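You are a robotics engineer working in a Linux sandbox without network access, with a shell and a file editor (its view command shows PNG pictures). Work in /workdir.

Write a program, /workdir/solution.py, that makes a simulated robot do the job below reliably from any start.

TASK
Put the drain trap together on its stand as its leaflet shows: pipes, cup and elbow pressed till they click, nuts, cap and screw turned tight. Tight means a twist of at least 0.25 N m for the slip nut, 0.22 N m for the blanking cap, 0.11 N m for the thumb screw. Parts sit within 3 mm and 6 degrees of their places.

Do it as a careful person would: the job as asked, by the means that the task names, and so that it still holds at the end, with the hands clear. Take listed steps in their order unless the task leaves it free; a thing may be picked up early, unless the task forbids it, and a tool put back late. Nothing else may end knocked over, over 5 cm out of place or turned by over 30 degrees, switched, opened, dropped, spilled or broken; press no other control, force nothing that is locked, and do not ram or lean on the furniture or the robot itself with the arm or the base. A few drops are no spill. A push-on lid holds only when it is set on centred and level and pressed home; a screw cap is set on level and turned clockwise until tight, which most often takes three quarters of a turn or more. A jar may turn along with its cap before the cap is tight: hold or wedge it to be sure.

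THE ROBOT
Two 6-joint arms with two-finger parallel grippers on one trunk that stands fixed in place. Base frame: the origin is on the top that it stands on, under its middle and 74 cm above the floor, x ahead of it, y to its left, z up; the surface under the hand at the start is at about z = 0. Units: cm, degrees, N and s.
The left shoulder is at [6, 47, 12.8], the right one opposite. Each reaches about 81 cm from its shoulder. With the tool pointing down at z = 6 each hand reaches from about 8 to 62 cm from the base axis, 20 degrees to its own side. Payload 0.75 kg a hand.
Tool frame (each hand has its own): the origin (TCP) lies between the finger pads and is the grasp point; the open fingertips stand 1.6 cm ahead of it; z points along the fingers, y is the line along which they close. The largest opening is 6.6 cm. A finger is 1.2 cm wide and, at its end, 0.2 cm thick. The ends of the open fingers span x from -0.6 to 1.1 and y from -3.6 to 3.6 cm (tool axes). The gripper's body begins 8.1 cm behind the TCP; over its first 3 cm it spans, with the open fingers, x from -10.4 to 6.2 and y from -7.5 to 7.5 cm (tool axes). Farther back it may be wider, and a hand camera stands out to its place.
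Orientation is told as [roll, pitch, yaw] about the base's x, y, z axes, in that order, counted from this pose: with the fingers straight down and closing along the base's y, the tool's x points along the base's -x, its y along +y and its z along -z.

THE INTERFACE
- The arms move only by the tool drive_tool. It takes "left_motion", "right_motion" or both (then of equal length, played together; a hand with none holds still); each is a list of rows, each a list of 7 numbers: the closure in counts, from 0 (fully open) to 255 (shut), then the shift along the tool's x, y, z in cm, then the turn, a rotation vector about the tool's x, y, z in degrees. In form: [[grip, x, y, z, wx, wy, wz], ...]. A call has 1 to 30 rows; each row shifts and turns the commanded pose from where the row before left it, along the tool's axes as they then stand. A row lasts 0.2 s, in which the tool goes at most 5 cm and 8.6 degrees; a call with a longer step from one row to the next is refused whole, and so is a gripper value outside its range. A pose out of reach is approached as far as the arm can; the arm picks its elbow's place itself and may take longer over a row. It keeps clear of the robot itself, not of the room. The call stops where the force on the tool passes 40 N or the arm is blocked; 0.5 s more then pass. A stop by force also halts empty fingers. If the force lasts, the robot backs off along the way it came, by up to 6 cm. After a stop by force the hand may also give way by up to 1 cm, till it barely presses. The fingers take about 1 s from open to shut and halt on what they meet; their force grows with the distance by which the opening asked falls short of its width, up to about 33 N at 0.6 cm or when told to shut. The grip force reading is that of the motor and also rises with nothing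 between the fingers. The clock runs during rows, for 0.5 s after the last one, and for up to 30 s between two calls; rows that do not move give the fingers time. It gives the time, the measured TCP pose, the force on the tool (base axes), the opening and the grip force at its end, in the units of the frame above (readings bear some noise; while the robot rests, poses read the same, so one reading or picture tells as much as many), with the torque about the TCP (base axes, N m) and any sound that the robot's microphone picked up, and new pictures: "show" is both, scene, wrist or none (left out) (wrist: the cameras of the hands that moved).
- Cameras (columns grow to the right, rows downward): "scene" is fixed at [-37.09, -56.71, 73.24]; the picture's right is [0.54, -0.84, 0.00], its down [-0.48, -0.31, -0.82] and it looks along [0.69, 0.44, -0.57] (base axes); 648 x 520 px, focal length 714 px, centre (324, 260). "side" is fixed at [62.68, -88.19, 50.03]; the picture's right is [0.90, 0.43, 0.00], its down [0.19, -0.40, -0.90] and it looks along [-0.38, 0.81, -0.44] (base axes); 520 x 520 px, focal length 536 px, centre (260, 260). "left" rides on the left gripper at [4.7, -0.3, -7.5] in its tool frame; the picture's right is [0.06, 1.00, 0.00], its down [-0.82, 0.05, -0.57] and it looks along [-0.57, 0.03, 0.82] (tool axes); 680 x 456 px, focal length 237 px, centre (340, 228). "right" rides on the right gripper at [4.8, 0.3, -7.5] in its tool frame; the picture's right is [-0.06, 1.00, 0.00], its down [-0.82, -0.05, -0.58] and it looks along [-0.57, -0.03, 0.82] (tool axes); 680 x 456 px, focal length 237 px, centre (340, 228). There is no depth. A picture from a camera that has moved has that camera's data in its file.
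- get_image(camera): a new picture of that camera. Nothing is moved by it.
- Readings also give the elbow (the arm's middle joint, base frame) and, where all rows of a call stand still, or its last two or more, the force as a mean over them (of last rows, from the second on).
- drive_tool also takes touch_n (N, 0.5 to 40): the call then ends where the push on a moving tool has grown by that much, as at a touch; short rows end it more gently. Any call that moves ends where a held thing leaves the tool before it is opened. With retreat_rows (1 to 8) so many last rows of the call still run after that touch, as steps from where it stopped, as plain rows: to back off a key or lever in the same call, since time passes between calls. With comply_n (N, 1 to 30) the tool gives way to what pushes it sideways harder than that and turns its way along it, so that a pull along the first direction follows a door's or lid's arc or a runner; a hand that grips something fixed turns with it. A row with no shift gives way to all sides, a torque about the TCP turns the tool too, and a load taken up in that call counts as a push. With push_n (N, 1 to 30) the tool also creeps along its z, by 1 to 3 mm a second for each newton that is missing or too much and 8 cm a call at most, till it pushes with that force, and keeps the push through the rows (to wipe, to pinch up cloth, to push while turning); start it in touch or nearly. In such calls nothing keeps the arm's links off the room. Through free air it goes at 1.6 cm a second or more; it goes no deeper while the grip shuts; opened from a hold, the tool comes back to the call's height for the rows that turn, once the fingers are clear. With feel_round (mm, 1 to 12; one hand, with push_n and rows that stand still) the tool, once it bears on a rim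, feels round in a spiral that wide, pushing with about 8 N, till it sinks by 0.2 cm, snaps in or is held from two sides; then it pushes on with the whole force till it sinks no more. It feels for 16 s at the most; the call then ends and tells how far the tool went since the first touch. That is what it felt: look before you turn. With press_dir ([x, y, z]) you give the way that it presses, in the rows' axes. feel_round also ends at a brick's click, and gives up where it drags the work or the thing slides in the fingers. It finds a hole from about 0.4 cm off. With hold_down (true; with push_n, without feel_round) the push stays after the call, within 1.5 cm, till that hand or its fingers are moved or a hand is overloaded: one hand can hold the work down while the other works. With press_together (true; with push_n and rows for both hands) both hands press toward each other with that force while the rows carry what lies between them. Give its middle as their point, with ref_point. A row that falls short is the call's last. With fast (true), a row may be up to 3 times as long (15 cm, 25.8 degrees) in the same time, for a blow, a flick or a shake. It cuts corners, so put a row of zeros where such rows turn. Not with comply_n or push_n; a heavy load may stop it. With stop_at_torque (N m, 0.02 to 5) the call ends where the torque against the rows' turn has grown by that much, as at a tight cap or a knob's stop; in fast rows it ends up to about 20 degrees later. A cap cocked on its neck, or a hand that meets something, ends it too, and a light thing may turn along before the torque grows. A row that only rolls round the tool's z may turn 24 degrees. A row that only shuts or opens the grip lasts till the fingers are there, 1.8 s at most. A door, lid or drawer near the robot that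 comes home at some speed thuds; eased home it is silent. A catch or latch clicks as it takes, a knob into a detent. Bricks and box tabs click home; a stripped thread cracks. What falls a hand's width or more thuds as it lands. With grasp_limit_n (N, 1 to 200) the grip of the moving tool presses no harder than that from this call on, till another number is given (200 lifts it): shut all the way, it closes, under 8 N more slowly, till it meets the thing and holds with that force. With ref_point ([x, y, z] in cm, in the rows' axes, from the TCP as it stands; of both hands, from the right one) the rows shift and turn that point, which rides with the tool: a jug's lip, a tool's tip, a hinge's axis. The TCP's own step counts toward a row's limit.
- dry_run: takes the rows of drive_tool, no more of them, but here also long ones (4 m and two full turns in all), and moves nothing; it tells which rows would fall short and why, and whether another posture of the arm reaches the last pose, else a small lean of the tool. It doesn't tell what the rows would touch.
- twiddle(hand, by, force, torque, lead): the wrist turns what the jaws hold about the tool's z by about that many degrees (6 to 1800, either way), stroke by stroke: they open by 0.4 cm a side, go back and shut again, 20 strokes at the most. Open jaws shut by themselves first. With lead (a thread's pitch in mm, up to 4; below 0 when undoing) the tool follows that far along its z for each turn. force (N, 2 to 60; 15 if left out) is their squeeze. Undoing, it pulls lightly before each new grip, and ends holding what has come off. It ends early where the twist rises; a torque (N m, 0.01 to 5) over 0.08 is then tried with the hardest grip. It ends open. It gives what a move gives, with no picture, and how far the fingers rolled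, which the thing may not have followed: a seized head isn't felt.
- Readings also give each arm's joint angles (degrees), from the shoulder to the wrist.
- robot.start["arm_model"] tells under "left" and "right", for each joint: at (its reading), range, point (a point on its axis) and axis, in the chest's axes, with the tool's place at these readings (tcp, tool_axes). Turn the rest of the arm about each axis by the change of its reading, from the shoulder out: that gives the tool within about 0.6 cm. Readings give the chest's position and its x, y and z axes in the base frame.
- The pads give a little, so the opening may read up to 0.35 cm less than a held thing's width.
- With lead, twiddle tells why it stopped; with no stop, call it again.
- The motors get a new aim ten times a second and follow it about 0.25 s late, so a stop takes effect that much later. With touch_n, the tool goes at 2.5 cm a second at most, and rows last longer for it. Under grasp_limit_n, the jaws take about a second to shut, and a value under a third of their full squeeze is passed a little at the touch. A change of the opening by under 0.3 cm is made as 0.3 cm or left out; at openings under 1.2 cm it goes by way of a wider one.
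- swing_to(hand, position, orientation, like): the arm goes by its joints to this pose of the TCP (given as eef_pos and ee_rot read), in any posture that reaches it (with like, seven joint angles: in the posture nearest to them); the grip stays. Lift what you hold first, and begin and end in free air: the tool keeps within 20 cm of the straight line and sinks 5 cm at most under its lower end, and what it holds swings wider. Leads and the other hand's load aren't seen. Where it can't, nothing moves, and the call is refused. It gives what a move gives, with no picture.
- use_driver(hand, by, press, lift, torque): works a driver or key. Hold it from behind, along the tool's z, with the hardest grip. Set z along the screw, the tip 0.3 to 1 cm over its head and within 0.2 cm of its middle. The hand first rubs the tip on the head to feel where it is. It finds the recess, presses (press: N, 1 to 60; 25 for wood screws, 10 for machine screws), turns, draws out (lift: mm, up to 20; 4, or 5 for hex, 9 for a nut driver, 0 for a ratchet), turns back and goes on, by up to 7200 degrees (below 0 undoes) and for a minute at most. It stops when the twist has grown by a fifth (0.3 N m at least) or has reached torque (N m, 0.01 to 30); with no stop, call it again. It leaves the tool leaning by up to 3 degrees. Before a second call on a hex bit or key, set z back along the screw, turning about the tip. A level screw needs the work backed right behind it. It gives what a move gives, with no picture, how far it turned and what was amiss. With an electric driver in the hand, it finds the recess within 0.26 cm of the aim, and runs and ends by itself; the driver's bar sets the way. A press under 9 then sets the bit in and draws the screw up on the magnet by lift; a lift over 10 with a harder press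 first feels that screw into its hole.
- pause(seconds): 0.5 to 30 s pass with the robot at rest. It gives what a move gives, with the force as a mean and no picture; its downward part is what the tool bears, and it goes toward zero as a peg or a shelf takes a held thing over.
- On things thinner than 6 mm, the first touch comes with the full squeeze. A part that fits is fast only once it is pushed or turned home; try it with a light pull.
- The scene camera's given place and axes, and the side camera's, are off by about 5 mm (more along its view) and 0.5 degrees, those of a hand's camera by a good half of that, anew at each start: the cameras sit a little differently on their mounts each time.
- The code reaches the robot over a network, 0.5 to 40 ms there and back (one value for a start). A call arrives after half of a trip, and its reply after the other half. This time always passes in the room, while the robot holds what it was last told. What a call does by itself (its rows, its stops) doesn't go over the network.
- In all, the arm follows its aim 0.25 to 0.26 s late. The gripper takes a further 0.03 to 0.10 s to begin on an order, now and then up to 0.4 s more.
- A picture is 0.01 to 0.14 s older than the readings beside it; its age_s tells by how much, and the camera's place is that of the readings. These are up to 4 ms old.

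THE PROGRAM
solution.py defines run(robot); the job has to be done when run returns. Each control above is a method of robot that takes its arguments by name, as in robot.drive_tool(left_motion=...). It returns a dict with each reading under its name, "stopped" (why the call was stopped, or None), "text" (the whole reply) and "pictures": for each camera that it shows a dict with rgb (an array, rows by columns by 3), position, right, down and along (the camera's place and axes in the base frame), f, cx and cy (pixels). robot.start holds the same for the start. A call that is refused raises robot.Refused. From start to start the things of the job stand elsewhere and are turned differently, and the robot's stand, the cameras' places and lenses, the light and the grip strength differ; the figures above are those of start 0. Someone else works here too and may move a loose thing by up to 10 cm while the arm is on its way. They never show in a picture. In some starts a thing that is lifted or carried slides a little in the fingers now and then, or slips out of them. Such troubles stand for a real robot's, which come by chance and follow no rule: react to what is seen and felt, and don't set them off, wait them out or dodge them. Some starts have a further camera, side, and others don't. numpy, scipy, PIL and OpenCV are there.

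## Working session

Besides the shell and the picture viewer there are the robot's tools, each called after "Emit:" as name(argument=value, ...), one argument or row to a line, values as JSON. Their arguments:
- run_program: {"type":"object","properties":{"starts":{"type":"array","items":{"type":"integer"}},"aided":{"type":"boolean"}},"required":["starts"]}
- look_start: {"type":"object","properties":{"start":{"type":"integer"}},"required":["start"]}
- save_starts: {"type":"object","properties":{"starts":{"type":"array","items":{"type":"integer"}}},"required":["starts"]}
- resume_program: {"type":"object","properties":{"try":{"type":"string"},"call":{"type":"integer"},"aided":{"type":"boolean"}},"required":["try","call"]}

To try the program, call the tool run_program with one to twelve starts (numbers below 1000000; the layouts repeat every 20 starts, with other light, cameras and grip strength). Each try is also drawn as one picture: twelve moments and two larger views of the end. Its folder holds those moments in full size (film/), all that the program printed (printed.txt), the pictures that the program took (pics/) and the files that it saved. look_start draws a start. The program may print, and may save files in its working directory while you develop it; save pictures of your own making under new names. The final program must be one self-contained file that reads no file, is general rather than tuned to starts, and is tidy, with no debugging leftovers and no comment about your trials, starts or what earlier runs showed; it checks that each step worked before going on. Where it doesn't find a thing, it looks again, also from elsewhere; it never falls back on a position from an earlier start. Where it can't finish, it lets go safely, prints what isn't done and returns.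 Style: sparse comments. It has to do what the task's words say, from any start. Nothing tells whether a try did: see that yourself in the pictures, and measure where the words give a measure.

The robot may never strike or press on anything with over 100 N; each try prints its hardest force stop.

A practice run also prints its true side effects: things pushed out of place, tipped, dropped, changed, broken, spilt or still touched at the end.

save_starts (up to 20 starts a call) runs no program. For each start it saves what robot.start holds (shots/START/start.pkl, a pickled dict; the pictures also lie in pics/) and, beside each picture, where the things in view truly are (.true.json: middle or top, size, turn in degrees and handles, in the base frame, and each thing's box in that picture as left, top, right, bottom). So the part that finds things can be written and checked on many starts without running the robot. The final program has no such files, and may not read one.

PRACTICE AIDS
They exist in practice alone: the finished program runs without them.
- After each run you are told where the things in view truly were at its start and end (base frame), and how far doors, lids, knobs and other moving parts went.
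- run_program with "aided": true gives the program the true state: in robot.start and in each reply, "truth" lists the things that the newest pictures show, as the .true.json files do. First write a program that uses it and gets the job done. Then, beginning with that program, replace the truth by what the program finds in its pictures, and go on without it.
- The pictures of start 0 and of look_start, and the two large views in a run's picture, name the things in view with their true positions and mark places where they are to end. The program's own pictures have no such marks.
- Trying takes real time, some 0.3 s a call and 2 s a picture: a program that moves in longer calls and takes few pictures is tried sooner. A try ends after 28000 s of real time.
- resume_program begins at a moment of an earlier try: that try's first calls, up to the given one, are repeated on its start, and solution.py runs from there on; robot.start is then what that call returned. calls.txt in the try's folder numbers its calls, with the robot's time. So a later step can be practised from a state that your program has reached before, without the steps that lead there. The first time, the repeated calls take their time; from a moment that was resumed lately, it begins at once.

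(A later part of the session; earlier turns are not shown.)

```bash
cd /workdir; cat src/j_plan.py src/f_parts.py
```

```text
# ---------------------------------------------------------------- choosing grips

HAND_OVER, RELAY = 2.0, 3.5
SPREAD_OPEN = 1.5


def rate(cell, arm, tools, width, solids, worth=None, graze=0.0):
    """What tool poses cost for nearness to the joints' limits and to obstacles."""
    joints = arm.inverse(tools)
    room = np.minimum(arm.room(joints), joints[:, 4] - 0.25)
    cost = np.full(len(tools), np.inf)
    stretch = np.maximum(np.linalg.norm(tools[:, :3, 3] - WRIST * tools[:, :3, 2] - arm.state[6:9], axis=1) - 57, 0)
    use = (room > 0) & (True if worth is None else worth)
    for w in np.unique(width[use]):
        k = np.flatnonzero(use & (width == w))
        free = cell.free(arm, joints[k], solids, min(w, OPEN), False) + graze
        cost[k] = np.where(free > 0, 0.6 * np.exp(-free / 0.25) + 0.8 * np.exp(-room[k] / (8 * DEG)) + (stretch[k] / 2.2) ** 2, np.inf)
    return cost


def crowding(cell, tools, worth):
    """What tool poses cost for bringing the hand's body near the trap."""
    cost = np.zeros(len(tools))
    if worth.any():
        free = clearance(cell.trap_solids(), spread_over(tools[worth], BODY_BALLS[:, :3]), BODY_BALLS[:, 3], 5.0)
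        cost[worth] = 4 * np.exp(-np.maximum(free, 0) / 1.5)
    return cost


class Grips:
    """The ways to hold one part: tool poses in its frame, and what each costs from there to its seat."""

    def __init__(self, cell, part):
        self.cell, self.part = cell, part
        G = np.array([F @ pose((0, 0, 0.5 * abs(math.sin(tilt)) * bool(part.sink)), DOWN @ turns(1, tilt)) @ pose((0.11 * (0.1 - depth) - 0.12, 0, -depth))
                      for F, _, depth in part.holds for tilt in part.tilts])
        width = np.repeat([w for _, w, _ in part.holds], len(part.tilts))
        balls = np.array([[apply(T @ pose((0, 0, -back)), hand_balls(w + 0.5)[0]) for back in np.arange(6) * 0.6] for T, w in zip(G, width)])
        fits = clearance(part.solids(np.eye(4)), balls, hand_balls(0)[1]).min(1) > -0.02
        self.G, self.width = G[fits], width[fits]
        self.shallow = np.repeat([2 * max(depth - part.holds[0][2], 0) for _, _, depth in part.holds], len(part.tilts))[fits]
        self.spun = np.array([pose(R=turns(2, a)) for a in part.spins])
        self.outlook = {arm: self.seat_costs(arm, self.G, self.width).min(1) + self.shallow for arm in cell.arms}
        self.fitter = min(cell.arms, key=lambda arm: self.outlook[arm].min())
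        self.relay = RELAY + self.outlook[self.fitter].min()
        for _ in range(0 if part.sink else 2):
            self.outlook = {arm: np.minimum(self.outlook[arm], self.via(self.outlook[cell.other(arm)], self.outlook[arm])) for arm in cell.arms}

    def seat_costs(self, arm, G, width):
        """For each grip and spin, the cost of taking the part down onto its seat."""
        part, solids = self.part, self.cell.obstacles(but=[self.part])
        tools = (shifted(part.seat, (part.start + 0.25) * EZ) @ self.spun @ G[:, None]).reshape(-1, 4, 4)
        width, tilt = np.repeat(width, len(self.spun)), np.arccos(np.clip(-tools[:, 2, 2], -1, 1))
        cost = np.where(tilt < part.lean, 3.4 * tilt + 2.5 * (tilt / part.lean) ** 2, np.inf)
        if part.kind == "push":
            cost += np.linalg.norm(spread_over(tools, 0.8 * EZ[None])[:, 0, :2] - part.seat[:2, 3], axis=1) ** 2
        if part.slender and part.torque:
            cost += 0.25 * (arm.inverse(tools)[:, 5] - LIMITS[5, 0])
        for share, T, lenient in ((1, tools, 5 * DEG), (0.5, shifted(tools, (part.lift - part.start) * EZ), 8 * DEG)):
            for k in np.flatnonzero(np.isfinite(cost)):
                leaned = arm.leaned(T[k])
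                T[k], cost[k] = leaned, cost[k] + (apart(leaned, T[k])[1] / lenient) ** 2 * (1 if part.slender and part.torque else 3)
            cost += share * rate(self.cell, arm, T, width + 0.8, solids, cost < 14)
        return cost.reshape(len(G), -1)

    def meeting(self, G, width, among=slice(None)):
        """For a hand that holds the part by G, the cost of the other hand's coming to each grip and spin."""
        solids = hand_solids(G, width) + hand_solids(G, min(width + 1, OPEN))[-2:]
        grips, widths = self.G[among], self.width[among]
        cost = np.empty((len(grips), len(self.spun)))
        for w in np.unique(widths):
            centres, radii = hand_balls(min(w + SPREAD_OPEN, OPEN))
            tools = (self.spun @ grips[widths == w][:, None]).reshape(-1, 4, 4)
            free = clearance(solids, spread_over(tools, centres), radii, 1.5).reshape(-1, len(self.spun))
            cost[widths == w] = np.where(free > 0.25, HAND_OVER + 1.5 * np.exp(-free / 0.5), np.inf)
        return cost

    def via(self, onward, beaten):
        """For each grip, the cost of passing the part on to the other hand and of what that has left to do."""
        best = np.argsort(onward)[:6]
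        return self.shallow + [(self.meeting(G, width, best).min(1) + onward[best]).min() if onward.min() + HAND_OVER < rival else np.inf
                               for G, width, rival in zip(self.G, self.width, beaten)]

    def pick(self, arms, shun=()):
        """The best arm, grip and opening for taking the part from where it lies."""
        part, best = self.part, (np.inf,)
        grips = (self.spun @ self.G[:, None]).reshape(-1, 4, 4)
        tools, width = part.T @ grips, np.repeat(self.width, len(self.spun))
        lean, slant = np.arccos(np.clip(-tools[:, 2, 2], -1, 1)), np.abs(tools[:, 2, 1])
        solids = self.cell.obstacles(but=[part])
        for arm in arms:
            onward = np.minimum(np.repeat(self.outlook[arm], len(self.spun)), self.relay + 0.5 if part.T[2, 2] > 0.5 and len(arms) > 1 else 30)
            for spare, graze, penalty in ((SPREAD_OPEN, 0, 0), (0.8, 0, 0.8), (SPREAD_OPEN, 0.3, 7), (0.6, 0.3, 8)):
                cost = rate(self.cell, arm, tools, width + spare, solids, (lean < 62 * DEG) & (slant < 0.62) & (onward + penalty < best[0]), graze)
                cost += 0.5 * rate(self.cell, arm, tools @ pose((0, 0, -5)), width + spare, solids, np.isfinite(cost))
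                cost += 0.5 * rate(self.cell, arm, tools, width - 0.3, solids, np.isfinite(cost), graze)
                cost += onward + penalty + 0.7 * lean ** 2 + 1.5 * slant
                if part.sink and part.T[2, 3] > 1.7:    # on its peg a ring rocks, except where the bar bears it
                    cost += 0.5 * np.abs(spread_over(tools, 1.5 * EZ[None])[:, 0, 0] - part.T[0, 3])
                for hand, T in shun:
                    cost += 2.0 * (hand is arm) * np.exp(-np.linalg.norm(tools[:, :3, :3] - T[:3, :3], axis=(1, 2)) ** 2 / 0.3)
                k = int(np.argmin(cost))
                if cost[k] < best[0]:
                    best = cost[k], arm, grips[k], width[k], min(width[k] + spare, OPEN)
        if not np.isfinite(best[0]):
            raise Trouble("no grip reaches the " + part.name)
        return best[1:]

    def exchange(self, giver):
        """Where the giver is to hold the part, and the grip by which the other hand takes it."""
        cell, taker, held = self.cell, self.cell.other(giver), inv(self.part.in_hand)
        cost = self.meeting(held, giver.gap + 0.15) + np.minimum(self.outlook[taker], 30)[:, None]
        count = 2000
        places = np.tile(np.eye(4), (count, 1, 1))
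        places[:, :3, :3] = turns(2, cell.rng.uniform(-4, 4, count)) @ turns(1, np.arccos(cell.rng.uniform(0, 1, count))) @ turns(2, cell.rng.uniform(-4, 4, count)) @ DOWN
        middle = (giver.state[7] + taker.state[7]) / 2
        places[:, :3, 3] = cell.rng.uniform((-15, middle - 12, 7), (12, middle + 12, 18), (count, 3))
        solids, best = cell.obstacles(but=[self.part]), (np.inf,)
        giving = rate(self.cell, giver, places, np.full(count, giver.gap), solids) + 0.12 * places[:, 2, 3]
        giving += 0.5 * rate(self.cell, giver, places @ pose((0, 0, -6)), np.full(count, giver.gap + 1), solids, np.isfinite(giving))
        giving[clearance(solids, spread_over(places @ self.part.in_hand, self.part.skin[::3]), far=3.0) < 2.5] = np.inf
        giving += crowding(cell, places, np.isfinite(giving))
        cost += cell.rng.uniform(0, 0.3, cost.shape)
        for tried, k in enumerate(np.argsort(cost, axis=None)[:150]):
            i, j = np.unravel_index(k, cost.shape)
            if cost[i, j] + giving.min() + 0.05 * tried >= best[0]:
                break
            G, width = self.spun[j] @ self.G[i], np.full(count, self.width[i] + SPREAD_OPEN)
            tools = places @ self.part.in_hand @ G
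            total = cost[i, j] + giving + rate(self.cell, taker, tools, width, solids, np.isfinite(giving))
            total += 0.5 * rate(self.cell, taker, tools @ pose((0, 0, -6)), width, solids, np.isfinite(total))
            total += crowding(cell, tools, total < best[0])
            for n in np.argsort(total)[:4]:
                if total[n] < best[0] and cell.free(taker, taker.inverse(tools[n][None] @ pose((0, 0, -6))), cell.arm_solids(giver, giver.inverse(places[n])))[0] > 1:
                    best = total[n], places[n], G, self.width[i]
        note("exchange", best[0], tried)
        if not np.isfinite(best[0]):
            raise Trouble("the %s cannot be passed to the other hand" % self.part.name)
        return best[1:]

    def free_spot(self, arm, taker=None):
        """The tool pose in which this hand can set the held part down on free, level ground, and how the part will lie."""
        cell, part, count = self.cell, self.part, 3000
        flat = [R for R in postures(part) if wobble(part, pose((10, 20, resting(part, R, (10, 20))), R)) < 0.1 and R[2, 2] > -0.7]
        rests = np.tile(np.eye(4), (count, 1, 1))
        rests[:, :3, :3] = turns(2, cell.rng.uniform(-4, 4, count)) @ np.array(flat)[cell.rng.integers(len(flat), size=count)] @ self.spun[
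            cell.rng.integers(len(self.spun), size=count), :3, :3]
        rests[:, :2, 3] = xy = cell.rng.uniform((-18, -25), (16, 25), (count, 2))
        around = ground(xy[:, None] + (part.size + 0.7) * np.array([(1, 1), (1, -1), (-1, 1), (-1, -1)]))
        places, lean, way = rests.copy(), cell.rng.choice([0, 0, 12, 25], count) * DEG, turns(2, cell.rng.uniform(-4, 4, count))
        places[:, :3, :3] = way @ turns(1, lean) @ np.swapaxes(way, 1, 2) @ rests[:, :3, :3]
        for T in (rests, places):
            T[:, 2, 3] = around[:, 0] - (T[:, 2, :3] @ part.skin.T).min(1)
        solids, tools = cell.obstacles(but=[part]), places @ inv(part.in_hand)
        drop = np.maximum(around[:, 0] - spread_over(tools, hand_balls(arm.gap + 1.3)[0])[:, :, 2].min(1), 0)
        tools = shifted(tools, drop[:, None] * EZ)
        room = clearance([solid for solid in solids if solid[0] not in (BOARD, TABLE)], spread_over(places, part.skin[::2]), far=3.0)
        width, level = np.full(count, arm.gap + 1.3), np.ptp(around, axis=1) == 0
        cost = rate(cell, arm, shifted(tools, 0.3 * EZ), width, solids, level & (room > 1.2) & (drop < 1.5) & (tools[:, 2, 2] < -0.3))
        cost += rate(cell, arm, shifted(tools, 3 * EZ), width, solids, np.isfinite(cost)) + 3 * drop + 8 * lean + 2 * np.maximum(tools[:, 2, 2] + 0.7, 0)
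        cost += 0.3 * (3 - room) + 0.7 * (around[:, 0] == 0) + (rests[:, 2, 2] < 0.9) * (part.half < 2.5) + 0.02 * np.abs(xy[:, 1])
        if taker:
            cost += (np.maximum(np.linalg.norm(xy - taker.state[6:8], axis=1) - 53.5, 0) / 1.7) ** 2
        if not np.isfinite(cost.min()):
            raise Trouble("there is no free spot for the " + part.name)
        return tools[np.argmin(cost)], rests[np.argmin(cost)]


# ---------------------------------------------------------------- the stand and the parts

BOARD_TOP = 0.9
INLET, OUTLET, BRANCH = np.array([0, 1.07, 10.95]), np.array([0, -7.46, 10.95]), np.array([0, 8.59, 9.48])
BOARD = Box((-8, -34, 0), (18, 34, BOARD_TOP), 1, 0.3)
PLATE = Box((-5, -12, BOARD_TOP), (5, 12, 1.88), 1, 0.5)
SOCKET = [(0, -3.6, 0), (2.08, -3.6, 0), (2.08, -2.0, 0), (2.17, -2.0, 0.3), (2.17, -0.14), (2.06, 0, 0.4), (1.8, 0, 0.4),
          (1.64, -0.15), (1.64, -2.0, 0.4), (0, -2.0)]
SPOUT = [(0, -2.8, 0), (1.28, -2.8, 0), (1.28, -1.3, 0), (1.37, -1.25, 0), (1.37, -0.3, 0.3), (1.26, 0), (0.66, 0, 0.5),
         (0.66, 0.12, 0), (0.55, 0.23, 0.5), (0, 0.23)]
BEND = [(0, (INLET[1] + OUTLET[1]) / 2 + 4.265 * math.cos(a), 8.3 - 4.265 * math.sin(a)) for a in np.linspace(0, math.pi, 5)]
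PIPEWORK = ([rod(a, b, 2.0) for a, b in zip(BEND, BEND[1:])] + [rod((0, 1, 5.6), (0, 9.4, 5.0), 1.2), rod((0, 8.6, 5), (0, 8.6, 7), 1.2),
            Box((-1.2, 7.2, 1.9), (1.2, 9.2, 4.2)), Box((-2.3, -4.6, 1.9), (2.3, -1.8, 3.6))])
MOUTHS = [Lathe(SOCKET, pose(INLET)), Lathe(SOCKET, pose(OUTLET)), Lathe(SPOUT, pose(BRANCH))]
HOLDER = Lathe([(0, 0.9, 0), (0.98, 0.9, 0.3), (0.98, 2.2, 0.5), (0, 2.2)], pose((13.55, 0.05, 0)))
PEGS = [shape for y, r, bar in ((28, 1.45, 2.2), (-28, 1.45, 2.2), (20, 1.72, 3.0), (-20, 0.5, 1.45))
        for shape in (rod((-3.5, y, 0.9), (-3.5, y, 2.1), r), Box((-4.1, y - bar, 0.9), (-2.9, y + bar, 1.8)))]
LEAFLETS = Box((0, -64, -3), (12, 64, 29.8), at=pose((25.1, 0, 0), turns(1, math.atan(0.5))))
BASKET = Box((-10.2, -71, 0), (21.4, -44, 8.5))
TABLE, WALL = Box((-60, -120, -9), (60, 120, 0)), Box((-60, 64, 0), (60, 90, 120))
MOUTH_SOLIDS = place(MOUTHS, np.eye(4))
STAND = place([PLATE], np.eye(4)) + MOUTH_SOLIDS
LANDMARKS = place([BOARD, HOLDER], np.eye(4)) + STAND
SCREENS = place(PIPEWORK, np.eye(4))
ROOM = place(PEGS + [TABLE, WALL, LEAFLETS, BASKET, Box((-5, -66, 8), (16, -49, 12))], np.eye(4))


PEGGED = [(name, pose((-3.5, y, z))) for name, y, z in (("branch washer", -20, 2.0), ("pipe seal", 28, 2.1), ("pipe seal", -28, 2.1), ("waste gasket", 20, 2.0))]
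UNSEEN = place([Box((-9, -46, 0), (27, 46, 6.5)), Box((-4, -12, 0), (4, 12, 13))], np.eye(4))


def ground(P):
    """The height of what bears a loose part, under points P."""
    x, y = P[..., 0], P[..., 1]
    z = np.where((np.abs(x - 5) < 13) & (np.abs(y) < 34), BOARD_TOP, 0)
    return np.maximum(np.where((np.abs(x) < 5) & (np.abs(y) < 12), 1.88, z), (x - 25.1) * 2)


class Part:
    """A part of the trap, with its frame at its middle and z up as it is fitted. Heights given here count from its foot.

    A hold is (height, width, depth of that spot in the fingers). The part is brought to its seat from the height
    lift above it, would catch on a rim at the height rim, and is let go at the height start."""

    def __init__(self, name, colour, kind, outline, holds, seat, lift, start=0.0, torque=0.0, squeeze=200):
        self.name, self.colour, self.kind, self.lift, self.start = name, colour, kind, lift, start
        self.torque, self.squeeze = torque, squeeze
        self.half = max(p[1] for p in outline) / 2
        self.radius = max(p[0] for p in outline)
        self.size = math.hypot(self.radius, self.half)
        self.shapes = [Lathe(outline, pose((0, 0, -self.half)))]
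        self.skin = self.shapes[0].skin(0.9)
        self.seat = pose(np.add(seat, (0, 0, self.half)))
        self.spins = np.arange(24) * 15 * DEG
        self.holds = [(pose((0, 0, height - self.half)), width, depth) for height, width, depth in holds]
        self.tilts, self.lean, self.sink = np.r_[-7, 7, np.arange(-165, 181, 15)] * DEG, 32 * DEG, 0.0
        self.T = self.in_hand = self.host = self.top = self.rim = None
        self.placed = self.done = self.slender = False
        self.tried = []

    def finished(self):
        return self.done if self.kind in ("push", "thread") else self.placed

    def solids(self, T=None):
        return place(self.shapes, self.T if T is None else T)


def ring(inner, outer, thick):
    return [(inner, 0, 0.3), (outer, 0, 0.5), (outer, thick), (inner, thick)]


def pipe(length):
    return [(1.12, 0), (1.47, 0, 0.5), (1.6, 0.15, 0.5), (1.6, length - 1.2), (1.34, length - 1.2, 0.5), (1.34, length), (1.12, length)]


def make_seal(mouth, length):
    """A seal is too soft to be held across; it is pinched by its wall."""
    seal = Part("pipe seal", "blue", "ring", ring(1.66, 2.05, 0.6), [], mouth, length - 1.2, length - 1.85)
    seal.holds = [(pose((0, y, 0.25)), 0.38, 1.56) for y in (-1.85, 1.85)]
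    seal.tilts, seal.sink = np.array([-21, -14, -7, 0, 7, 14, 21]) * DEG, 0.45
    return seal


def make_gasket():
    gasket = Part("waste gasket", "black", "ring", ring(2.06, 2.87, 0.4), [], INLET + 9 * EZ, 1.5, 0.3, squeeze=12)
    gasket.holds = [(pose((0, y, 0.35)), 0.8, 1.56) for y in (-2.45, 2.45)]
    gasket.tilts, gasket.sink = np.arange(-12, 13, 6) * DEG, 0.55
    return gasket


def make_elbow():
    outline = [(0, 1.2), (1.4, 1.2, 0), (1.4, 0), (1.76, 0), (1.76, 2.05, 0.4), (1.76, 3.9, 0.5), (1.05, 4.6, 0.7), (0, 4.6)]
    elbow = Part("outlet elbow", "grey", "push", outline, [(3.0, 3.52, 0.6)], OUTLET + 3 * EZ, 2.2)
    spout = pose((0, 0, 2.9 - elbow.half), align(EZ, EX))
    elbow.shapes.append(Lathe([(0, 1, 0), (1.5, 1, 0), (1.5, 3.22), (1.25, 3.22), (1.25, 1.9, 0), (0, 1.9)], spout))
    elbow.skin = np.vstack([shape.skin(0.9) for shape in elbow.shapes])
    spots = [(elbow.holds[0][0], 3.52, 0.6, 180), (pose((0, 0, 0.7 - elbow.half)), 3.52, 0.6, 30), (spout @ pose((0, 0, 2.7)), 3.0, 0.6, 30),
             (pose((0, 0, 0.45 - elbow.half)), 3.52, 0.95, 30), (spout @ pose((0, 0, 2.9)), 3.0, 0.95, 30)]
    elbow.holds = [(F @ pose(R=turns(2, a * DEG)), width, depth) for F, width, depth, step in spots for a in range(0, 360, step)]
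    elbow.seat[:3, :3], elbow.spins = turns(2, -math.pi / 2), np.zeros(1)
    return elbow


def make_parts():
    nut = [(2.23, 0), (2.6, 0), (2.6, 1.97), (1.64, 1.97), (1.64, 1.7, 0.3), (2.23, 1.7, 0)]
    cap = [(0, 1.4), (1.42, 1.4, 0), (1.42, 0), (1.78, 0), (1.78, 1.75, 0.7), (1.65, 1.88, 0.5), (0, 1.88)]
    cup = [(0.34, 1.3, 0), (1.38, 1.3, 0), (1.38, 0), (1.79, 0), (1.79, 2.17, 0.3), (2.69, 2.17), (2.69, 4.0), (1.97, 4.0, 0.3), (2.0, 4.24, 0.5),
           (1.83, 4.24), (1.83, 2.7, 0.5), (0.34, 2.7)]
    flange = [(0.41, 0, 0.3), (1.655, 0), (1.655, 1.3, 0.3), (2.825, 1.3, 0.5), (2.825, 1.6), (1.505, 1.6), (1.505, 0.35, 0.3), (0.41, 0.35)]
    dome = [(0, 3.3), (1.14, 3.3, 0), (1.14, 0), (1.45, 0, 0.4), (1.45, 1.38), (1.45, 3.15, 0.4), (1.45, 3.58), (1.26, 3.8), (0, 3.8)]
    screw = [(0, 0), (0.28, 0), (0.28, 1.08, 0.3), (0.6, 1.08), (0.6, 2.5, 0.3), (0.85, 2.5), (0.85, 4.1), (0, 4.1)]
    stacks = ((INLET, 8.2), (OUTLET, 6.2))
    parts = [Part("branch washer", "red", "ring", ring(0.73, 1.27, 0.4), [(0.2, 2.54, 1.1), (0.2, 2.54, 1.42)], BRANCH, 1.5, squeeze=5),
             Part("long pipe", "white", "push", pipe(8.2), [(z, 3.2, 0.6) for z in (6.0, 4.6, 3.0, 1.4)] + [(z, 3.2, 1.15) for z in (5.6, 1.6)], INLET - 2 * EZ, 3.0),
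             Part("short pipe", "grey", "push", pipe(6.2), [(z, 3.2, 0.6) for z in (4.0, 2.7, 1.2)] + [(z, 3.2, 1.15) for z in (3.9, 1.2)], OUTLET - 2 * EZ, 3.0),
             Part("blanking cap", "black", "thread", cap, [(1.05, 3.5, 0.8), (1.3, 3.5, 1.1)], BRANCH - EZ, 2.6, 0.95, 0.22),
             *[make_seal(mouth, length) for mouth, length in stacks],
             *[Part("slip nut", "white", "thread", nut, [(1.1, 5.1, 0.8), (1.3, 5.1, 1.1)], mouth - 1.1 * EZ, length + 0.1, length - 4.5, 0.25) for mouth, length in stacks],
             Part("waste cup", "white", "push", cup, [(3.1, 5.34, 0.7), (1.0, 3.6, 0.7)], INLET + 5 * EZ, 2.2),
             make_elbow(),
             make_gasket(),
             Part("waste flange", "metal", "lay", flange, [(1.45, 5.7, 1.1), (0.5, 3.36, 0.9)], INLET + 8.1 * EZ, 2.5, 0.4),
             Part("thumb screw", "brass", "thread", screw, [(3.4, 1.74, 0.9), (3.4, 1.74, 1.2), (1.8, 1.2, 1.25)], INLET + 7.35 * EZ, 2.1, 0.6, 0.11),
             Part("strainer dome", "metal", "lay", dome, [(2.8, 2.9, 0.7), (1.2, 2.9, 0.7), (2.6, 2.9, 1.15)], INLET + 8.4 * EZ, 4.0, 0.2)]
    for k, host in ((4, 1), (5, 2), (6, 1), (7, 2), (8, 1), (9, 2), (10, 8), (11, 8), (12, 11), (13, 11)):
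        parts[k].host = parts[host]
    for k, top in ((1, 7.0), (2, 5.0), (8, 2.7), (9, 4.6), (11, 0.35), (12, 4.1), (13, 3.8)):
        parts[k].top = (top, 3.7, True) if k < 3 else (top, 0.5, False)
    for k, rim in ((1, 2.0), (2, 2.0), (8, 1.2), (9, 1.2), (10, None), (11, 1.15), (12, 1.05), (13, 1.3)):
        parts[k].rim, parts[k].lean = rim, (7 if k == 12 else 17) * DEG
    parts[1].slender = parts[2].slender = parts[12].slender = True
    for part in parts:
        grid = np.random.default_rng(0).uniform(-part.size, part.size, (20000, 3))
        part.balance = grid[clearance(part.solids(np.eye(4)), grid[:, None]) < 0].mean(0) * ((1, 0, 1) if len(part.spins) == 1 else EZ)
    return parts
```

```bash
cd /workdir; cat src/h_cell.py src/d_hand.py; cat dev/harness.py dev/x10.py dev/steady_test.py dev/mk.sh
```

```text
# ---------------------------------------------------------------- both arms in the room

LINK = [Lathe([(0, -4), (r, -3), (r, n + 3), (0, n + 4)]) for r, n in ((3.8, 30.6), (3.6, 30.0))]


class Cell:
    """The arms, the parts and what is known of their places."""

    def __init__(self, robot):
        self.robot, self.parts = robot, make_parts()
        self.ears, self.landmarks, self.host = Ears(), LANDMARKS, None
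        self.arms = [Arm(robot, hand, self.ears) for hand in HANDS]
        self.rng = np.random.default_rng(1)
        self.fixed = LANDMARKS + SCREENS + ROOM

    def other(self, arm):
        return self.arms[arm is self.arms[0]]

    def find_stand(self):
        pegged = [solid for name, T in PEGGED for solid in next(part for part in self.parts if part.name == name).solids(T)]
        pictures = self.robot.start["pictures"]
        for attempt in range(4):
            views = [View(pictures[name]) for name in (("scene",), ("scene", "side"), HANDS, ("scene",))[attempt] if name in pictures]
            wide = 1 + attempt // 2
            fit = max((search(views, lambda view, T: view.edges(place_all(LANDMARKS + pegged, T), (), 6.0),
                              pose((31 + x, y, 0), turns(2, yaw * DEG)), spread((2.5, 2.5, 0.4), (0.4, 0.4, 2)), 2500, 1)
                       for x in range(-9 * wide, 9 * wide + 1, 6) for y in range(-12 * wide, 12 * wide + 1, 6)
                       for yaw in ((0,) if attempt < 3 else (-12, -6, 6, 12))), key=lambda fit: fit.score)
            if fit.score > 0.45:
                break
            pictures = {name: self.robot.get_image(camera=name)["pictures"][name] for name in pictures}
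        else:
            raise Trouble("the trap's stand is not in view")
        yaw = math.atan2(fit.T[1, 0], fit.T[0, 0])
        base = inv(pose(fit.T[:3, 3] * [1, 1, 0], turns(2, yaw)))
        feet = [rod(arm.shoulder * [1, 1, 0], arm.shoulder * [1, 1, 0.2], 11) for arm in self.arms]
        self.fixed = self.fixed + place([rod((0, 0, 0), (0, 0, 12), 7), rod((0, 0, 6), (-22, 0, 60), 4)] + feet, base)
        for arm in self.arms:
            arm.state[0], arm.state[6:9] = -yaw, apply(base, arm.shoulder)
            arm.learn_mount(pictures[arm.name])
            self.look(arm, pictures[arm.name])

    def arm_solids(self, arm, joints=None):
        joints = arm.joints if joints is None else joints
        _, elbow, wrist, _ = chain(arm.state[6:9], joints)
        tool = arm.forward(joints)
        links = [(link, pose(a, align(EZ, b - a))) for link, a, b in zip(LINK, (arm.state[6:9], elbow), (elbow, wrist))]
        return links + hand_solids(tool, arm.gap) + (arm.held.solids(tool @ arm.held.in_hand) if arm.held else [])

    def part_solids(self, but=()):
        held = [arm.held for arm in self.arms]
        return [solid for part in self.parts if part.T is not None and part not in but and part not in held for solid in part.solids()]

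    def trap_solids(self):
        return SCREENS + MOUTH_SOLIDS + self.part_solids([part for part in self.parts if not part.placed])

    def obstacles(self, arm=None, but=()):
        return self.fixed + self.part_solids(but) + (self.arm_solids(self.other(arm)) if arm else [])

    def free(self, arm, joints, solids, gap=None, loaded=True):
        """The clearance of the arm, and of what it holds, for each set of joint angles."""
        centres, radii = hand_balls(max(arm.gap, OPEN * (1 - arm.grip / 255)) if gap is None else gap)
        if arm.held and loaded:
            skin = apply(arm.held.in_hand, arm.held.skin)
            centres, radii = np.vstack([centres, skin]), np.r_[radii, np.full(len(skin), 0.1)]
        T, elbow, wrist, _ = chain(arm.state[6:9], joints)
        s = np.linspace(0.17, 1, 6)[:, None]
        links = np.concatenate([wrist[:, None] + s * (elbow - wrist)[:, None], elbow[:, None] + s[:3] * (arm.state[6:9] - elbow)[:, None]], 1)
        return clearance(solids, np.concatenate([spread_over(T @ arm.tip(), centres), links], 1), np.r_[radii, np.full(9, 5.0)])

    def look(self, arm, picture=None):
        known = [part for part in self.parts if part.done or (part.placed and part is self.host)]
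        others = self.arm_solids(self.other(arm))
        scene = self.landmarks + [solid for part in known for solid in part.solids()], SCREENS + self.part_solids(known) + others
        view = arm.look(*scene, picture)
        if 0 < view.sure < (0.47 if self.landmarks is STAND else 0.35):
            before = arm.state, arm.doubt
            arm.loosen(6)
            again = arm.look(*scene, view.picture)
            if again.sure > max(view.sure + 0.09, 0.42):
                note("relocked", view.sure, again.sure, arm.state[6:9] - before[0][6:9])
                view = again
            else:
                arm.state, arm.doubt = before
        view.arm, view.hidden_by, view.wood = arm, others, arm.wood
        return view

    def route(self, arm, goal, solids, lane=1):
        """Joint angles to go by, so that the arm gets to the goal clear of everything; at the ends it may be narrow for a lane's length."""
        start, margin = arm.joints, 1.5
        ends = [(arm.forward(j), min(margin, float(self.free(arm, j[None], solids)[0]) - 0.1 - 0.05 * lane)) for j in (start, goal)]

        def passable(a, b):
            joints = np.linspace(a, b, int(np.abs((b - a) * [55, 55, 50, 25, 25, 12]).sum() / 2.0) + 3)
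            T = arm.forward(joints)
            need = margin
            for end, least in ends:
                way = np.linalg.norm(T[:, :3, 3] - end[:3, 3], axis=1) + 5 * np.linalg.norm(T[:, :3, :3] - end[:3, :3], axis=(1, 2))
                need = np.minimum(need, least + 0.2 * np.maximum(way - lane, 0))
            return all((self.free(arm, joints[k], solids) >= need[k]).all() for k in (slice(2, None, 5), slice(None)) if len(joints[k]))

        if passable(start, goal):
            return [goal]
        before, after = [(start, [])], [(goal, [goal])]
        for k in range(70):
            for tree, rival in ((before, after), (after, before)):
                if k < 5:
                    node, way = tree[0] if k < 2 else tree[-1]
                    via = arm.inverse(arm.within_reach(shifted(arm.forward(tree[0][0]), (4, 9, 15, 22, 30)[k] * EZ)))
                else:
                    node, way = tree[self.rng.integers(len(tree))]
                    via = node + self.rng.uniform(0, 0.7, 6) * (rival[-1][0] - node) + self.rng.normal(size=6) * [0.15, 0.15, 0.2, 0.3, 0.3, 0.4]
                if arm.room(via) < 0 or via[4] < 0.2 or not passable(node, via):
                    continue
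                way = way + [via] if tree is before else [via] + way
                tree.append((via, way))
                for far, rest in sorted(rival, key=lambda entry: norm(entry[0] - via))[:6]:
                    if passable(via, far):
                        path = [start] + (way + rest if tree is before else rest + way)
                        for i in range(len(path) - 2, 0, -1):
                            if passable(path[i - 1], path[i + 1]):
                                del path[i]
                        return path[1:]
        if lane == 1:
            return self.route(arm, goal, solids, 6)
        raise Trouble("no free way for the %s arm" % arm.name)

    def travel(self, arm, T, but=(), more=()):
        arm.fix_aim()
        goal, arm.slack = arm.inverse(T), 0.5 * arm.slack
        if arm.room(goal) < -3 * DEG:
            raise Trouble("out of reach")
        path, was = [], arm.joints
        for via in self.route(arm, goal, self.obstacles(arm, but) + list(more)):
            poses = arm.forward(np.linspace(was, via, 9))
            way, turn = np.sum([apart(A, B) for A, B in zip(poses, poses[1:])], 0)
            path += list(was + eased(int(max(way / 2.8, turn / (5.5 * DEG))) + 2)[:, None] * (via - was))
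            was = via
        reply = arm.follow(path, rest=1)
        if reply["stopped"]:
            raise Trouble("the %s arm was stopped on its way: %s" % (arm.name, reply["stopped"]))

    def sight(self, point, distance, ahead=(12, 42), unlike=(), more=(), arms=None):
        """A picture of a point from about that distance, by the empty hand that gets the best view of it."""
        count, best = 900, (np.inf,)
        solids, screens = self.obstacles() + list(more), LANDMARKS + SCREENS + self.part_solids([p for p in self.parts if not p.done])
        for arm in arms or [arm for arm in self.arms if not arm.held]:
            a, b, tilt, forward = (self.rng.uniform(*span, count) * DEG for span in ((-180, 180), (-180, 180), (0, 40), ahead))
            tools = np.tile(np.eye(4), (count, 1, 1))
            tools[:, :3, :3] = R = turns(2, a) @ turns(1, tilt) @ turns(2, b) @ DOWN
            rays = R[:, :, 2] * np.cos(forward)[:, None] - R[:, :, 0] * np.sin(forward)[:, None]
            far = distance * (1 + self.rng.uniform(0, 1, count) ** 2)
            tools[:, :3, 3] = point - far[:, None] * rays - R @ arm.mount[:3, 3]
            joints = arm.inverse(tools)
            room = np.minimum(arm.room(joints), joints[:, 4] - 0.3)
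            cost = (3 * np.log(far / distance) + 3 * (np.arccos(-rays[:, 2]) - 0.5) ** 2 + np.exp(-np.maximum(room, 0) / (8 * DEG))
                    + 0.35 * np.linalg.norm((joints - arm.joints) * [2, 2, 2, 1, 1, 0.6], axis=1))
            for view in unlike:
                cost += np.exp((rays @ unit(point - view.eye) - 1) / 0.1)
            cost[(room < 2 * DEG) | (tools[:, 2, 3] < 6)] = np.inf
            spots = point + np.array([(0, 0, 0), (2, 2, 0), (2, -2, 0), (-2, 2, 0), (-2, -2, 0)]) * distance / 15
            for k in np.argsort(cost):
                if cost[k] < best[0] and self.free(arm, joints[k:k + 1], solids, OPEN)[0] > 1.7:
                    eye = point - far[k] * rays[k]
                    value = cost[k] + 0.7 * (cast(screens, eye, spots - eye) < 0.8).sum()
                    if value < best[0]:
                        best = value, arm, tools[k]
        if len(best) == 1:
            raise Trouble("no hand gets a view")
        _, arm, T = best
        self.park(self.other(arm), more)
        arm.grip = 0
        self.travel(arm, T, more=more)
        return self.look(arm)

    def park(self, arm, more=()):
        T = pose(arm.state[6:9] + [25, -arm.side * 9, 13], turns(2, -arm.side * 0.5) @ DOWN)
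        if apart(arm.tool, T)[0] > 3:
            self.travel(arm, T, more=more)


# ---------------------------------------------------------------- the hand

# Points of one finger in tool axes, with y counted outward from its gripping face.
FINGER_EDGES = np.array([[(0.67, 0, 1.555), (0.0, 0, 1.535)], [(-0.18, 0.017, 1.26), (-2.37, 0.63, -4.77)],
                         [(0.96, -0.03, 1.49), (1.81, 1.84, -2.73)]])
FINGER_HULL = np.array([(0.85, 0, 1.58), (-0.15, 0, 1.55), (-2.7, 0.7, -5.7), (2.25, 2.4, -4.0), (1.95, 0.55, -3.85),
                        (2.55, 0.6, -5.9), (2.5, 7, -4.8), (-2.7, 7, -6.5)])


def finger_points(points, gap, side):
    return (points + [0, gap / 2, 0]) * [1, side, 1]


def finger_edges(view, T):
    X, tangent = [], []
    for side in (-1, 1):
        for (a, b), n in zip(finger_points(FINGER_EDGES, view.gap, side), (10, 40, 30)):
            X.append(np.linspace(a, b, n))
            tangent.append(np.tile(unit(b - a), (n, 1)))
    X = np.concatenate(X)
    return apply(T, X), np.concatenate(tangent) @ T[:3, :3].T, np.ones(len(X))


def hand_view(picture, mount, tool, gap):
    view = View(picture, mount)
    for side in (-1, 1):
        hull = cv2.convexHull(np.rint(view.project(finger_points(FINGER_HULL, gap, side))[0]).astype(np.int32))
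        cv2.fillConvexPoly(view.free, hull, 0)
        cv2.polylines(view.free, [hull], True, 0, 5)
    view.T = tool @ mount
    return view


# Sections of a finger: z, least and most x, least and most y.
SECTIONS = np.array([(1.56, -0.2, 0.85, 0, 0.2), (0.8, -0.45, 1.05, 0.03, 0.55), (0, -0.65, 1.25, 0.1, 0.85), (-1, -1, 1.45, 0.2, 1.3),
                     (-2, -1.4, 1.65, 0.3, 1.75), (-3.2, -1.8, 2.0, 0.4, 2.25), (-4.7, -2.4, 2.55, 0.55, 2.6), (-6.6, -2.4, 2.4, 0.55, 2.6)])
FINGER = np.array([(x, y, s[0]) for s in SECTIONS for x, y in ((s[1], s[3]), (s[2], s[3]), (s[1], s[4]), (s[2], s[4]),
                                                               ((s[1] + s[2]) / 2, s[4]))])
FINGER_SOLIDS = {side: Hull(FINGER * [1, side, 1]) for side in (-1, 1)}
BODY_SOLIDS = [Box((-2.3, -7.6, -10.6), (2.3, 7.6, -7.6)), Box((-3.6, -2.6, -22), (2.6, 2.6, -10.6)), Box((2.3, -0.8, -9.3), (6.3, 0.8, -7.2)),
               Box((-12.3, -2.3, -15), (-3.6, 2.3, -9.9))]
BODY_BALLS = np.array([(x, y, -9.1, 2.0) for x in (-0.7, 0.7) for y in (-6.2, -4, -2, 0, 2, 4, 6.2)] + [
    (-9.2, 0, -12.4, 3.7), (-4.5, 0, -12.5, 2.4), (5.2, 0, -8.2, 1.3), (3.3, 0, -8.5, 1.1), (-0.7, 0, -12.5, 3.3), (0, 0, -16.5, 3.6),
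    (0, 0, -20, 4.2)])


def hand_balls(gap):
    """Centres and radii, with a margin, of balls that cover the hand."""
    margin = 0.08 + 0.06 * (1.56 - FINGER[:, 2])
    return (np.vstack([finger_points(FINGER, gap, -1), finger_points(FINGER, gap, 1), BODY_BALLS[:, :3]]),
            np.r_[margin, margin, BODY_BALLS[:, 3] + 0.5])


def hand_solids(T, gap):
    return place(BODY_SOLIDS, T) + [(solid, T @ pose((0, side * gap / 2, 0))) for side, solid in FINGER_SOLIDS.items()]


# ================= development harness
import pickle,json,glob,time,traceback
np.set_printoptions(precision=2,suppress=True,linewidth=200)
CAP=[2200]
class Timeout(Exception): pass
class Spy:
    def __init__(s,robot,n=0):
        s.r,s.n,s.start,s.Refused,s.t,s.truth=robot,n,robot.start,robot.Refused,0,None
    def __getattr__(s,name):
        def call(**k):
            s.n+=1
            if s.t>CAP[0]: raise Timeout()
            try: r=getattr(s.r,name)(**k)
            except s.Refused as e: LOG.write('   #%d %s REFUSED %s\n'%(s.n,name,str(e)[:300]));raise
            s.t=r.get('t',s.t)
            if r.get('truth'):
                s.truth=r['truth']
                if name=='get_image': pickle.dump((s.n,s.t,[(t['name'],t['centre'],t.get('yaw'),t.get('tilt')) for t in s.truth]),TRUTH);TRUTH.flush()
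            if name in('drive_tool','swing_to'):
                h='left' if 'left_motion' in k or k.get('hand')=='left' else 'right'
                pickle.dump(dict(n=s.n,t=s.t,h=h,name=name,rows=len(k.get(h+'_motion',[])),text=r['text'] if 'heard' in r['text'] or r['stopped'] else '',**{a:r.get(h+'_'+a) for a in('eef_pos','ee_rot','wrist_force','mean force','torque','finger_gap','finger_force')}),CALLS);CALLS.flush()
            o={a:b for a,b in k.items() if 'motion' not in a and a not in('hand','seconds','stop_at_torque','press_dir','show','grasp_limit_n','position','orientation','like')}
            extra=[l for l in r.get('text','').split('\n') if not l.startswith(('left_','right_','t:','chest')) and 'joints allow a turn' not in l and not l.startswith('stops so far')]
            if name!='get_image' and (extra or o): LOG.write('   #%d t%.0f %s %s: %s\n'%(s.n,s.t,name,o or '',' | '.join(extra).replace('; the commanded pose is now the measured one','')[:500]));LOG.flush()
            return r
        return call
LOG=open('log.txt','w');TRUTH=open('truth.pkl','wb');CALLS=open('calls.pkl','wb');VIEWS=open('views.pkl','wb');JOB=[None]
def note(*words):
    out=[];rec={}
    if isinstance(words[-1],Part):
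        tell(JOB[0],words[-1],' '.join('%.0f'%w if isinstance(w,float) else str(w) for w in words[:-1]))
        if words[0]=='step': LOG.write('== step done %s at t %.0f cpu %.0f\n'%(words[-1].name,JOB[0].robot.t,time.process_time()))
        return
    for w in words:
        if isinstance(w,View): rec['view']=w;out.append('sure %.2f'%getattr(w,'sure',0))
        elif isinstance(w,Fit): rec['fit']=w;out.append('score %.2f n%d'%(w.score,w.count))
        elif isinstance(w,dict) and 'text' in w: out.append('F %s %s'%(w['left_finger_force'],w['right_finger_force']))
        elif isinstance(w,np.ndarray) and w.shape==(6,) and words[0]!='snug': out.append('%s %s'%(w[:3].round(2),(w[3:]/DEG).round(1)))
        elif isinstance(w,(float,np.floating)): out.append('%.2f'%w)
        else: out.append(str(w))
    job=JOB[0];LOG.write('#%d '%job.robot.n+' '.join(out)+'\n');LOG.flush()
    if 'view' in rec:
        v=rec['view'];pickle.dump(dict(n=job.robot.n,words=[w for w in words if isinstance(w,str)],png=cv2.imencode('.jpg',v.rgb,[1,95,cv2.IMWRITE_JPEG_SAMPLING_FACTOR,cv2.IMWRITE_JPEG_SAMPLING_FACTOR_444])[1],arm=v.arm.name,wood=v.arm.wood,T=v.T,free=np.packbits(v.free),f=v.f,c=v.c,sure=getattr(v,'sure',0),
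            fit=rec['fit'].T if 'fit' in rec else None,score=rec['fit'].score if 'fit' in rec else 0,tools={a.name:(a.tool,a.gap) for a in job.arms},parts=[(p.T,p.done,p.placed,p.in_hand) for p in job.parts]),VIEWS);VIEWS.flush()
def checkpoint(job,tag):
    keep=lambda d:{k:v for k,v in d.items() if k not in('robot','held','sounds')}
    st={k:v for k,v in job.robot.start.items() if k!='truth'}
    if not os.path.exists('start.pkl'): pickle.dump(st,open('start.pkl','wb'))
    pickle.dump(dict(n=job.robot.n,arms=[keep(a.__dict__) for a in job.arms],held=[job.parts.index(a.held) if a.held else None for a in job.arms],
        parts=[{k:v for k,v in p.__dict__.items() if k in STATE} for p in job.parts],base=job.fixed[-1][1]@inv(job.fixed[-1][0].at)),open('ck_%s.pkl'%tag,'wb'))
    LOG.write('== checkpoint %s at call %d, t %.0f, cpu %.0f\n'%(tag,job.robot.n,job.robot.t,time.process_time()));LOG.flush()
STATE=('T','in_hand','done','placed','clicked')
def begin(robot,make,resume=None):
    spy=Spy(robot)
    if resume:
        run_,tag=resume;ck=pickle.load(open('/workdir/runs/%s/ck_%s.pkl'%(run_,tag),'rb'));spy.start=pickle.load(open('/workdir/runs/%s/start.pkl'%run_,'rb'))
    job=JOB[0]=make(spy)
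    if resume:
        spy.n=ck['n']
        for a,d,h in zip(job.arms,ck['arms'],ck['held']): a.__dict__.update({'adrift':True,**d});a.held=None if h is None else job.parts[h]
        for p,d in zip(job.parts,ck['parts']): p.__dict__.update({k:v for k,v in d.items() if k!='seat' or d['done']})
        feet=[rod(a.shoulder*[1,1,0],a.shoulder*[1,1,.2],11) for a in job.arms]
        job.fixed=job.fixed+place([rod((0,0,0),(0,0,12),7),rod((0,0,6),(-22,0,60),4)]+feet,ck['base'])
    return job
def truth_of(s):
    out=[]
    for f in glob.glob(f'/workdir/shots/{s%20}/pics/*.true.json'):
        j=json.load(open(f))
        for t in (j if isinstance(j,list) else j['things']):
            if not any(o['name']==t['name'] and o['centre']==t['centre'] for o in out): out.append(t)
    by={t['name']:np.array(t['centre']) for t in out}
    c=(by['waste gasket']-[-3.5,20,0] if 'waste gasket' in by else by['trap stand'])*[1,1,0]
    return [dict(t,centre=np.array(t['centre'])-c) for t in out],c
START=int(os.getcwd().split('start')[-1].split('_')[0]) if 'start' in os.getcwd() else int(os.environ.get('START',7))
def tell(job,part,tag=''):
    c=truth_of(START)[1]
    held=next((a for a in job.arms if a.held is part),None)
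    if tag.startswith('!') and job.robot.truth and held: job.robot.get_image(camera=held.name)
    T=held.tool@part.in_hand if held else part.T
    ts=[dict(t,centre=t['centre']-c) for t in job.robot.truth or [] if t['name']==part.name]
    if tag.startswith('found') and not any(p.placed for p in job.parts): ts=ts or [t for t in truth_of(START)[0] if t['name']==part.name]+ts
    if tag.startswith('found'): ts=[t for t in truth_of(START)[0] if t['name']==part.name]
    if T is None: return note('TRUE',tag,part.name,'unknown',*[t['centre'] for t in ts],'')
    if not ts: return note('TRUE',tag,part.name,'believed',T[:3,3],'')
    t=min(ts,key=lambda t:norm(t['centre']-T[:3,3]))
    note('TRUE',tag,part.name,t['centre'],'tilt',t['tilt'],'yaw',t['yaw'],'believed',T[:3,3],'tilt %.0f'%(angle(T[:3,2],EZ)/DEG)+(' yaw %.1f'%(math.atan2(T[1,0],T[0,0])/DEG) if len(part.spins)==1 else ''))
MOVES=open('moves.pkl','wb');_follow=Arm.follow
def _logged(self,path,rest=0,**o):
    e=dict(arm=self.name,n=self.robot.n,q0=self.q.copy(),aim0=self.aim.copy(),slack=self.slack.copy(),path=np.asarray(path)-self.state[:6],rest=rest,o=o,adrift=self.adrift,t0=self.robot.t)
    r=_follow(self,path,rest,**o);e.update(q1=self.q.copy(),aim1=self.aim.copy(),t1=self.robot.t,stopped=r['stopped'],force=self.force,torque=r[self.name+'_torque']);pickle.dump(e,MOVES);MOVES.flush();return r
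Arm.follow=_logged
def guarded(f):
    def run(robot):
        try: f(robot)
        except Timeout: print('TIMEOUT; open:',[p.name for p in JOB[0].parts if not p.finished()])
        except Exception: t=traceback.format_exc();LOG.write(t[-900:]);LOG.flush();print(t.strip().split('\n')[-1])
    return run

@guarded
def run(robot):
    job=begin(robot,Job,None)
    try:
        job.find_stand();job.work()
    except Trouble as t: print('STOPPED',t);note('STOPPED',str(t))
    job.stand_clear();note('END t',job.robot.t)
    if job.robot.truth: job.robot.get_image(camera='scene');[tell(job,p,'END') for p in job.parts]
"""holder plan for every stand position"""
import sys,os,numpy as np,time
from mock import Mock
os.chdir('/tmp');g={};exec(compile(open('/workdir/solution.py').read(),'s','exec'),g);globals().update(g)
g['note']=lambda *a:print(*[x for x in a if not isinstance(x,Part)])
for sx,sy in((32.3,-5.5),(27.3,-5.5),(32.3,-.5),(32.3,4.5),(33.5,-.5),(27.3,4.5),(37.3,-5.5)):
    job=Job(Mock(7));base=pose((-sx,-sy,0));feet=[rod(a.shoulder*[1,1,0],a.shoulder*[1,1,.2],11) for a in job.arms]
    job.fixed=job.fixed+place([rod((0,0,0),(0,0,12),7),rod((0,0,6),(-22,0,60),4)]+feet,base)
    for a in job.arms: a.state[6:9]=apply(base,a.shoulder)
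    for p in job.parts[:13]: p.T,p.placed,p.done=p.seat.copy(),True,True
    part=job.parts[12];F,w,d=part.holds[0]
    arm,G,sweep=job.from_above(part,F@pose((0,0,d+.35),DOWN),w+1.3,True)
    print(sx,sy,arm.name,sweep,'lean %.1f'%(angle(arm.leaned(part.T@G)[:3,2],-EZ)/DEG))
    def grab(h,cup,G,*o):
        j=h.inverse(cup.T@G);T,e,w,_=chain(h.state[6:9],j);print('   z',T[:3,2],'elbow',e,'wrist',w,'free',job.free(h,j[None],job.obstacles(but=[cup]),5.34))
    job.grab=grab
    try: job.steady(job.parts[8],arm,arm.leaned(part.T@G))
    except Trouble as t: print(t)
#!/bin/bash
# mk.sh NAME [run tag]
cd /workdir; { cat src/[a-y]_*.py dev/harness.py; if [ -n "$2" ]; then echo "RESUME=('$2','$3')"; else echo "RESUME=None"; fi; cat dev/$1.py; } > solution.py; python3 -c "compile(open('solution.py').read(),'s','exec')"
if [ -n "$2" ]; then grep "checkpoint $3 " runs/$2/log.txt; fi
```

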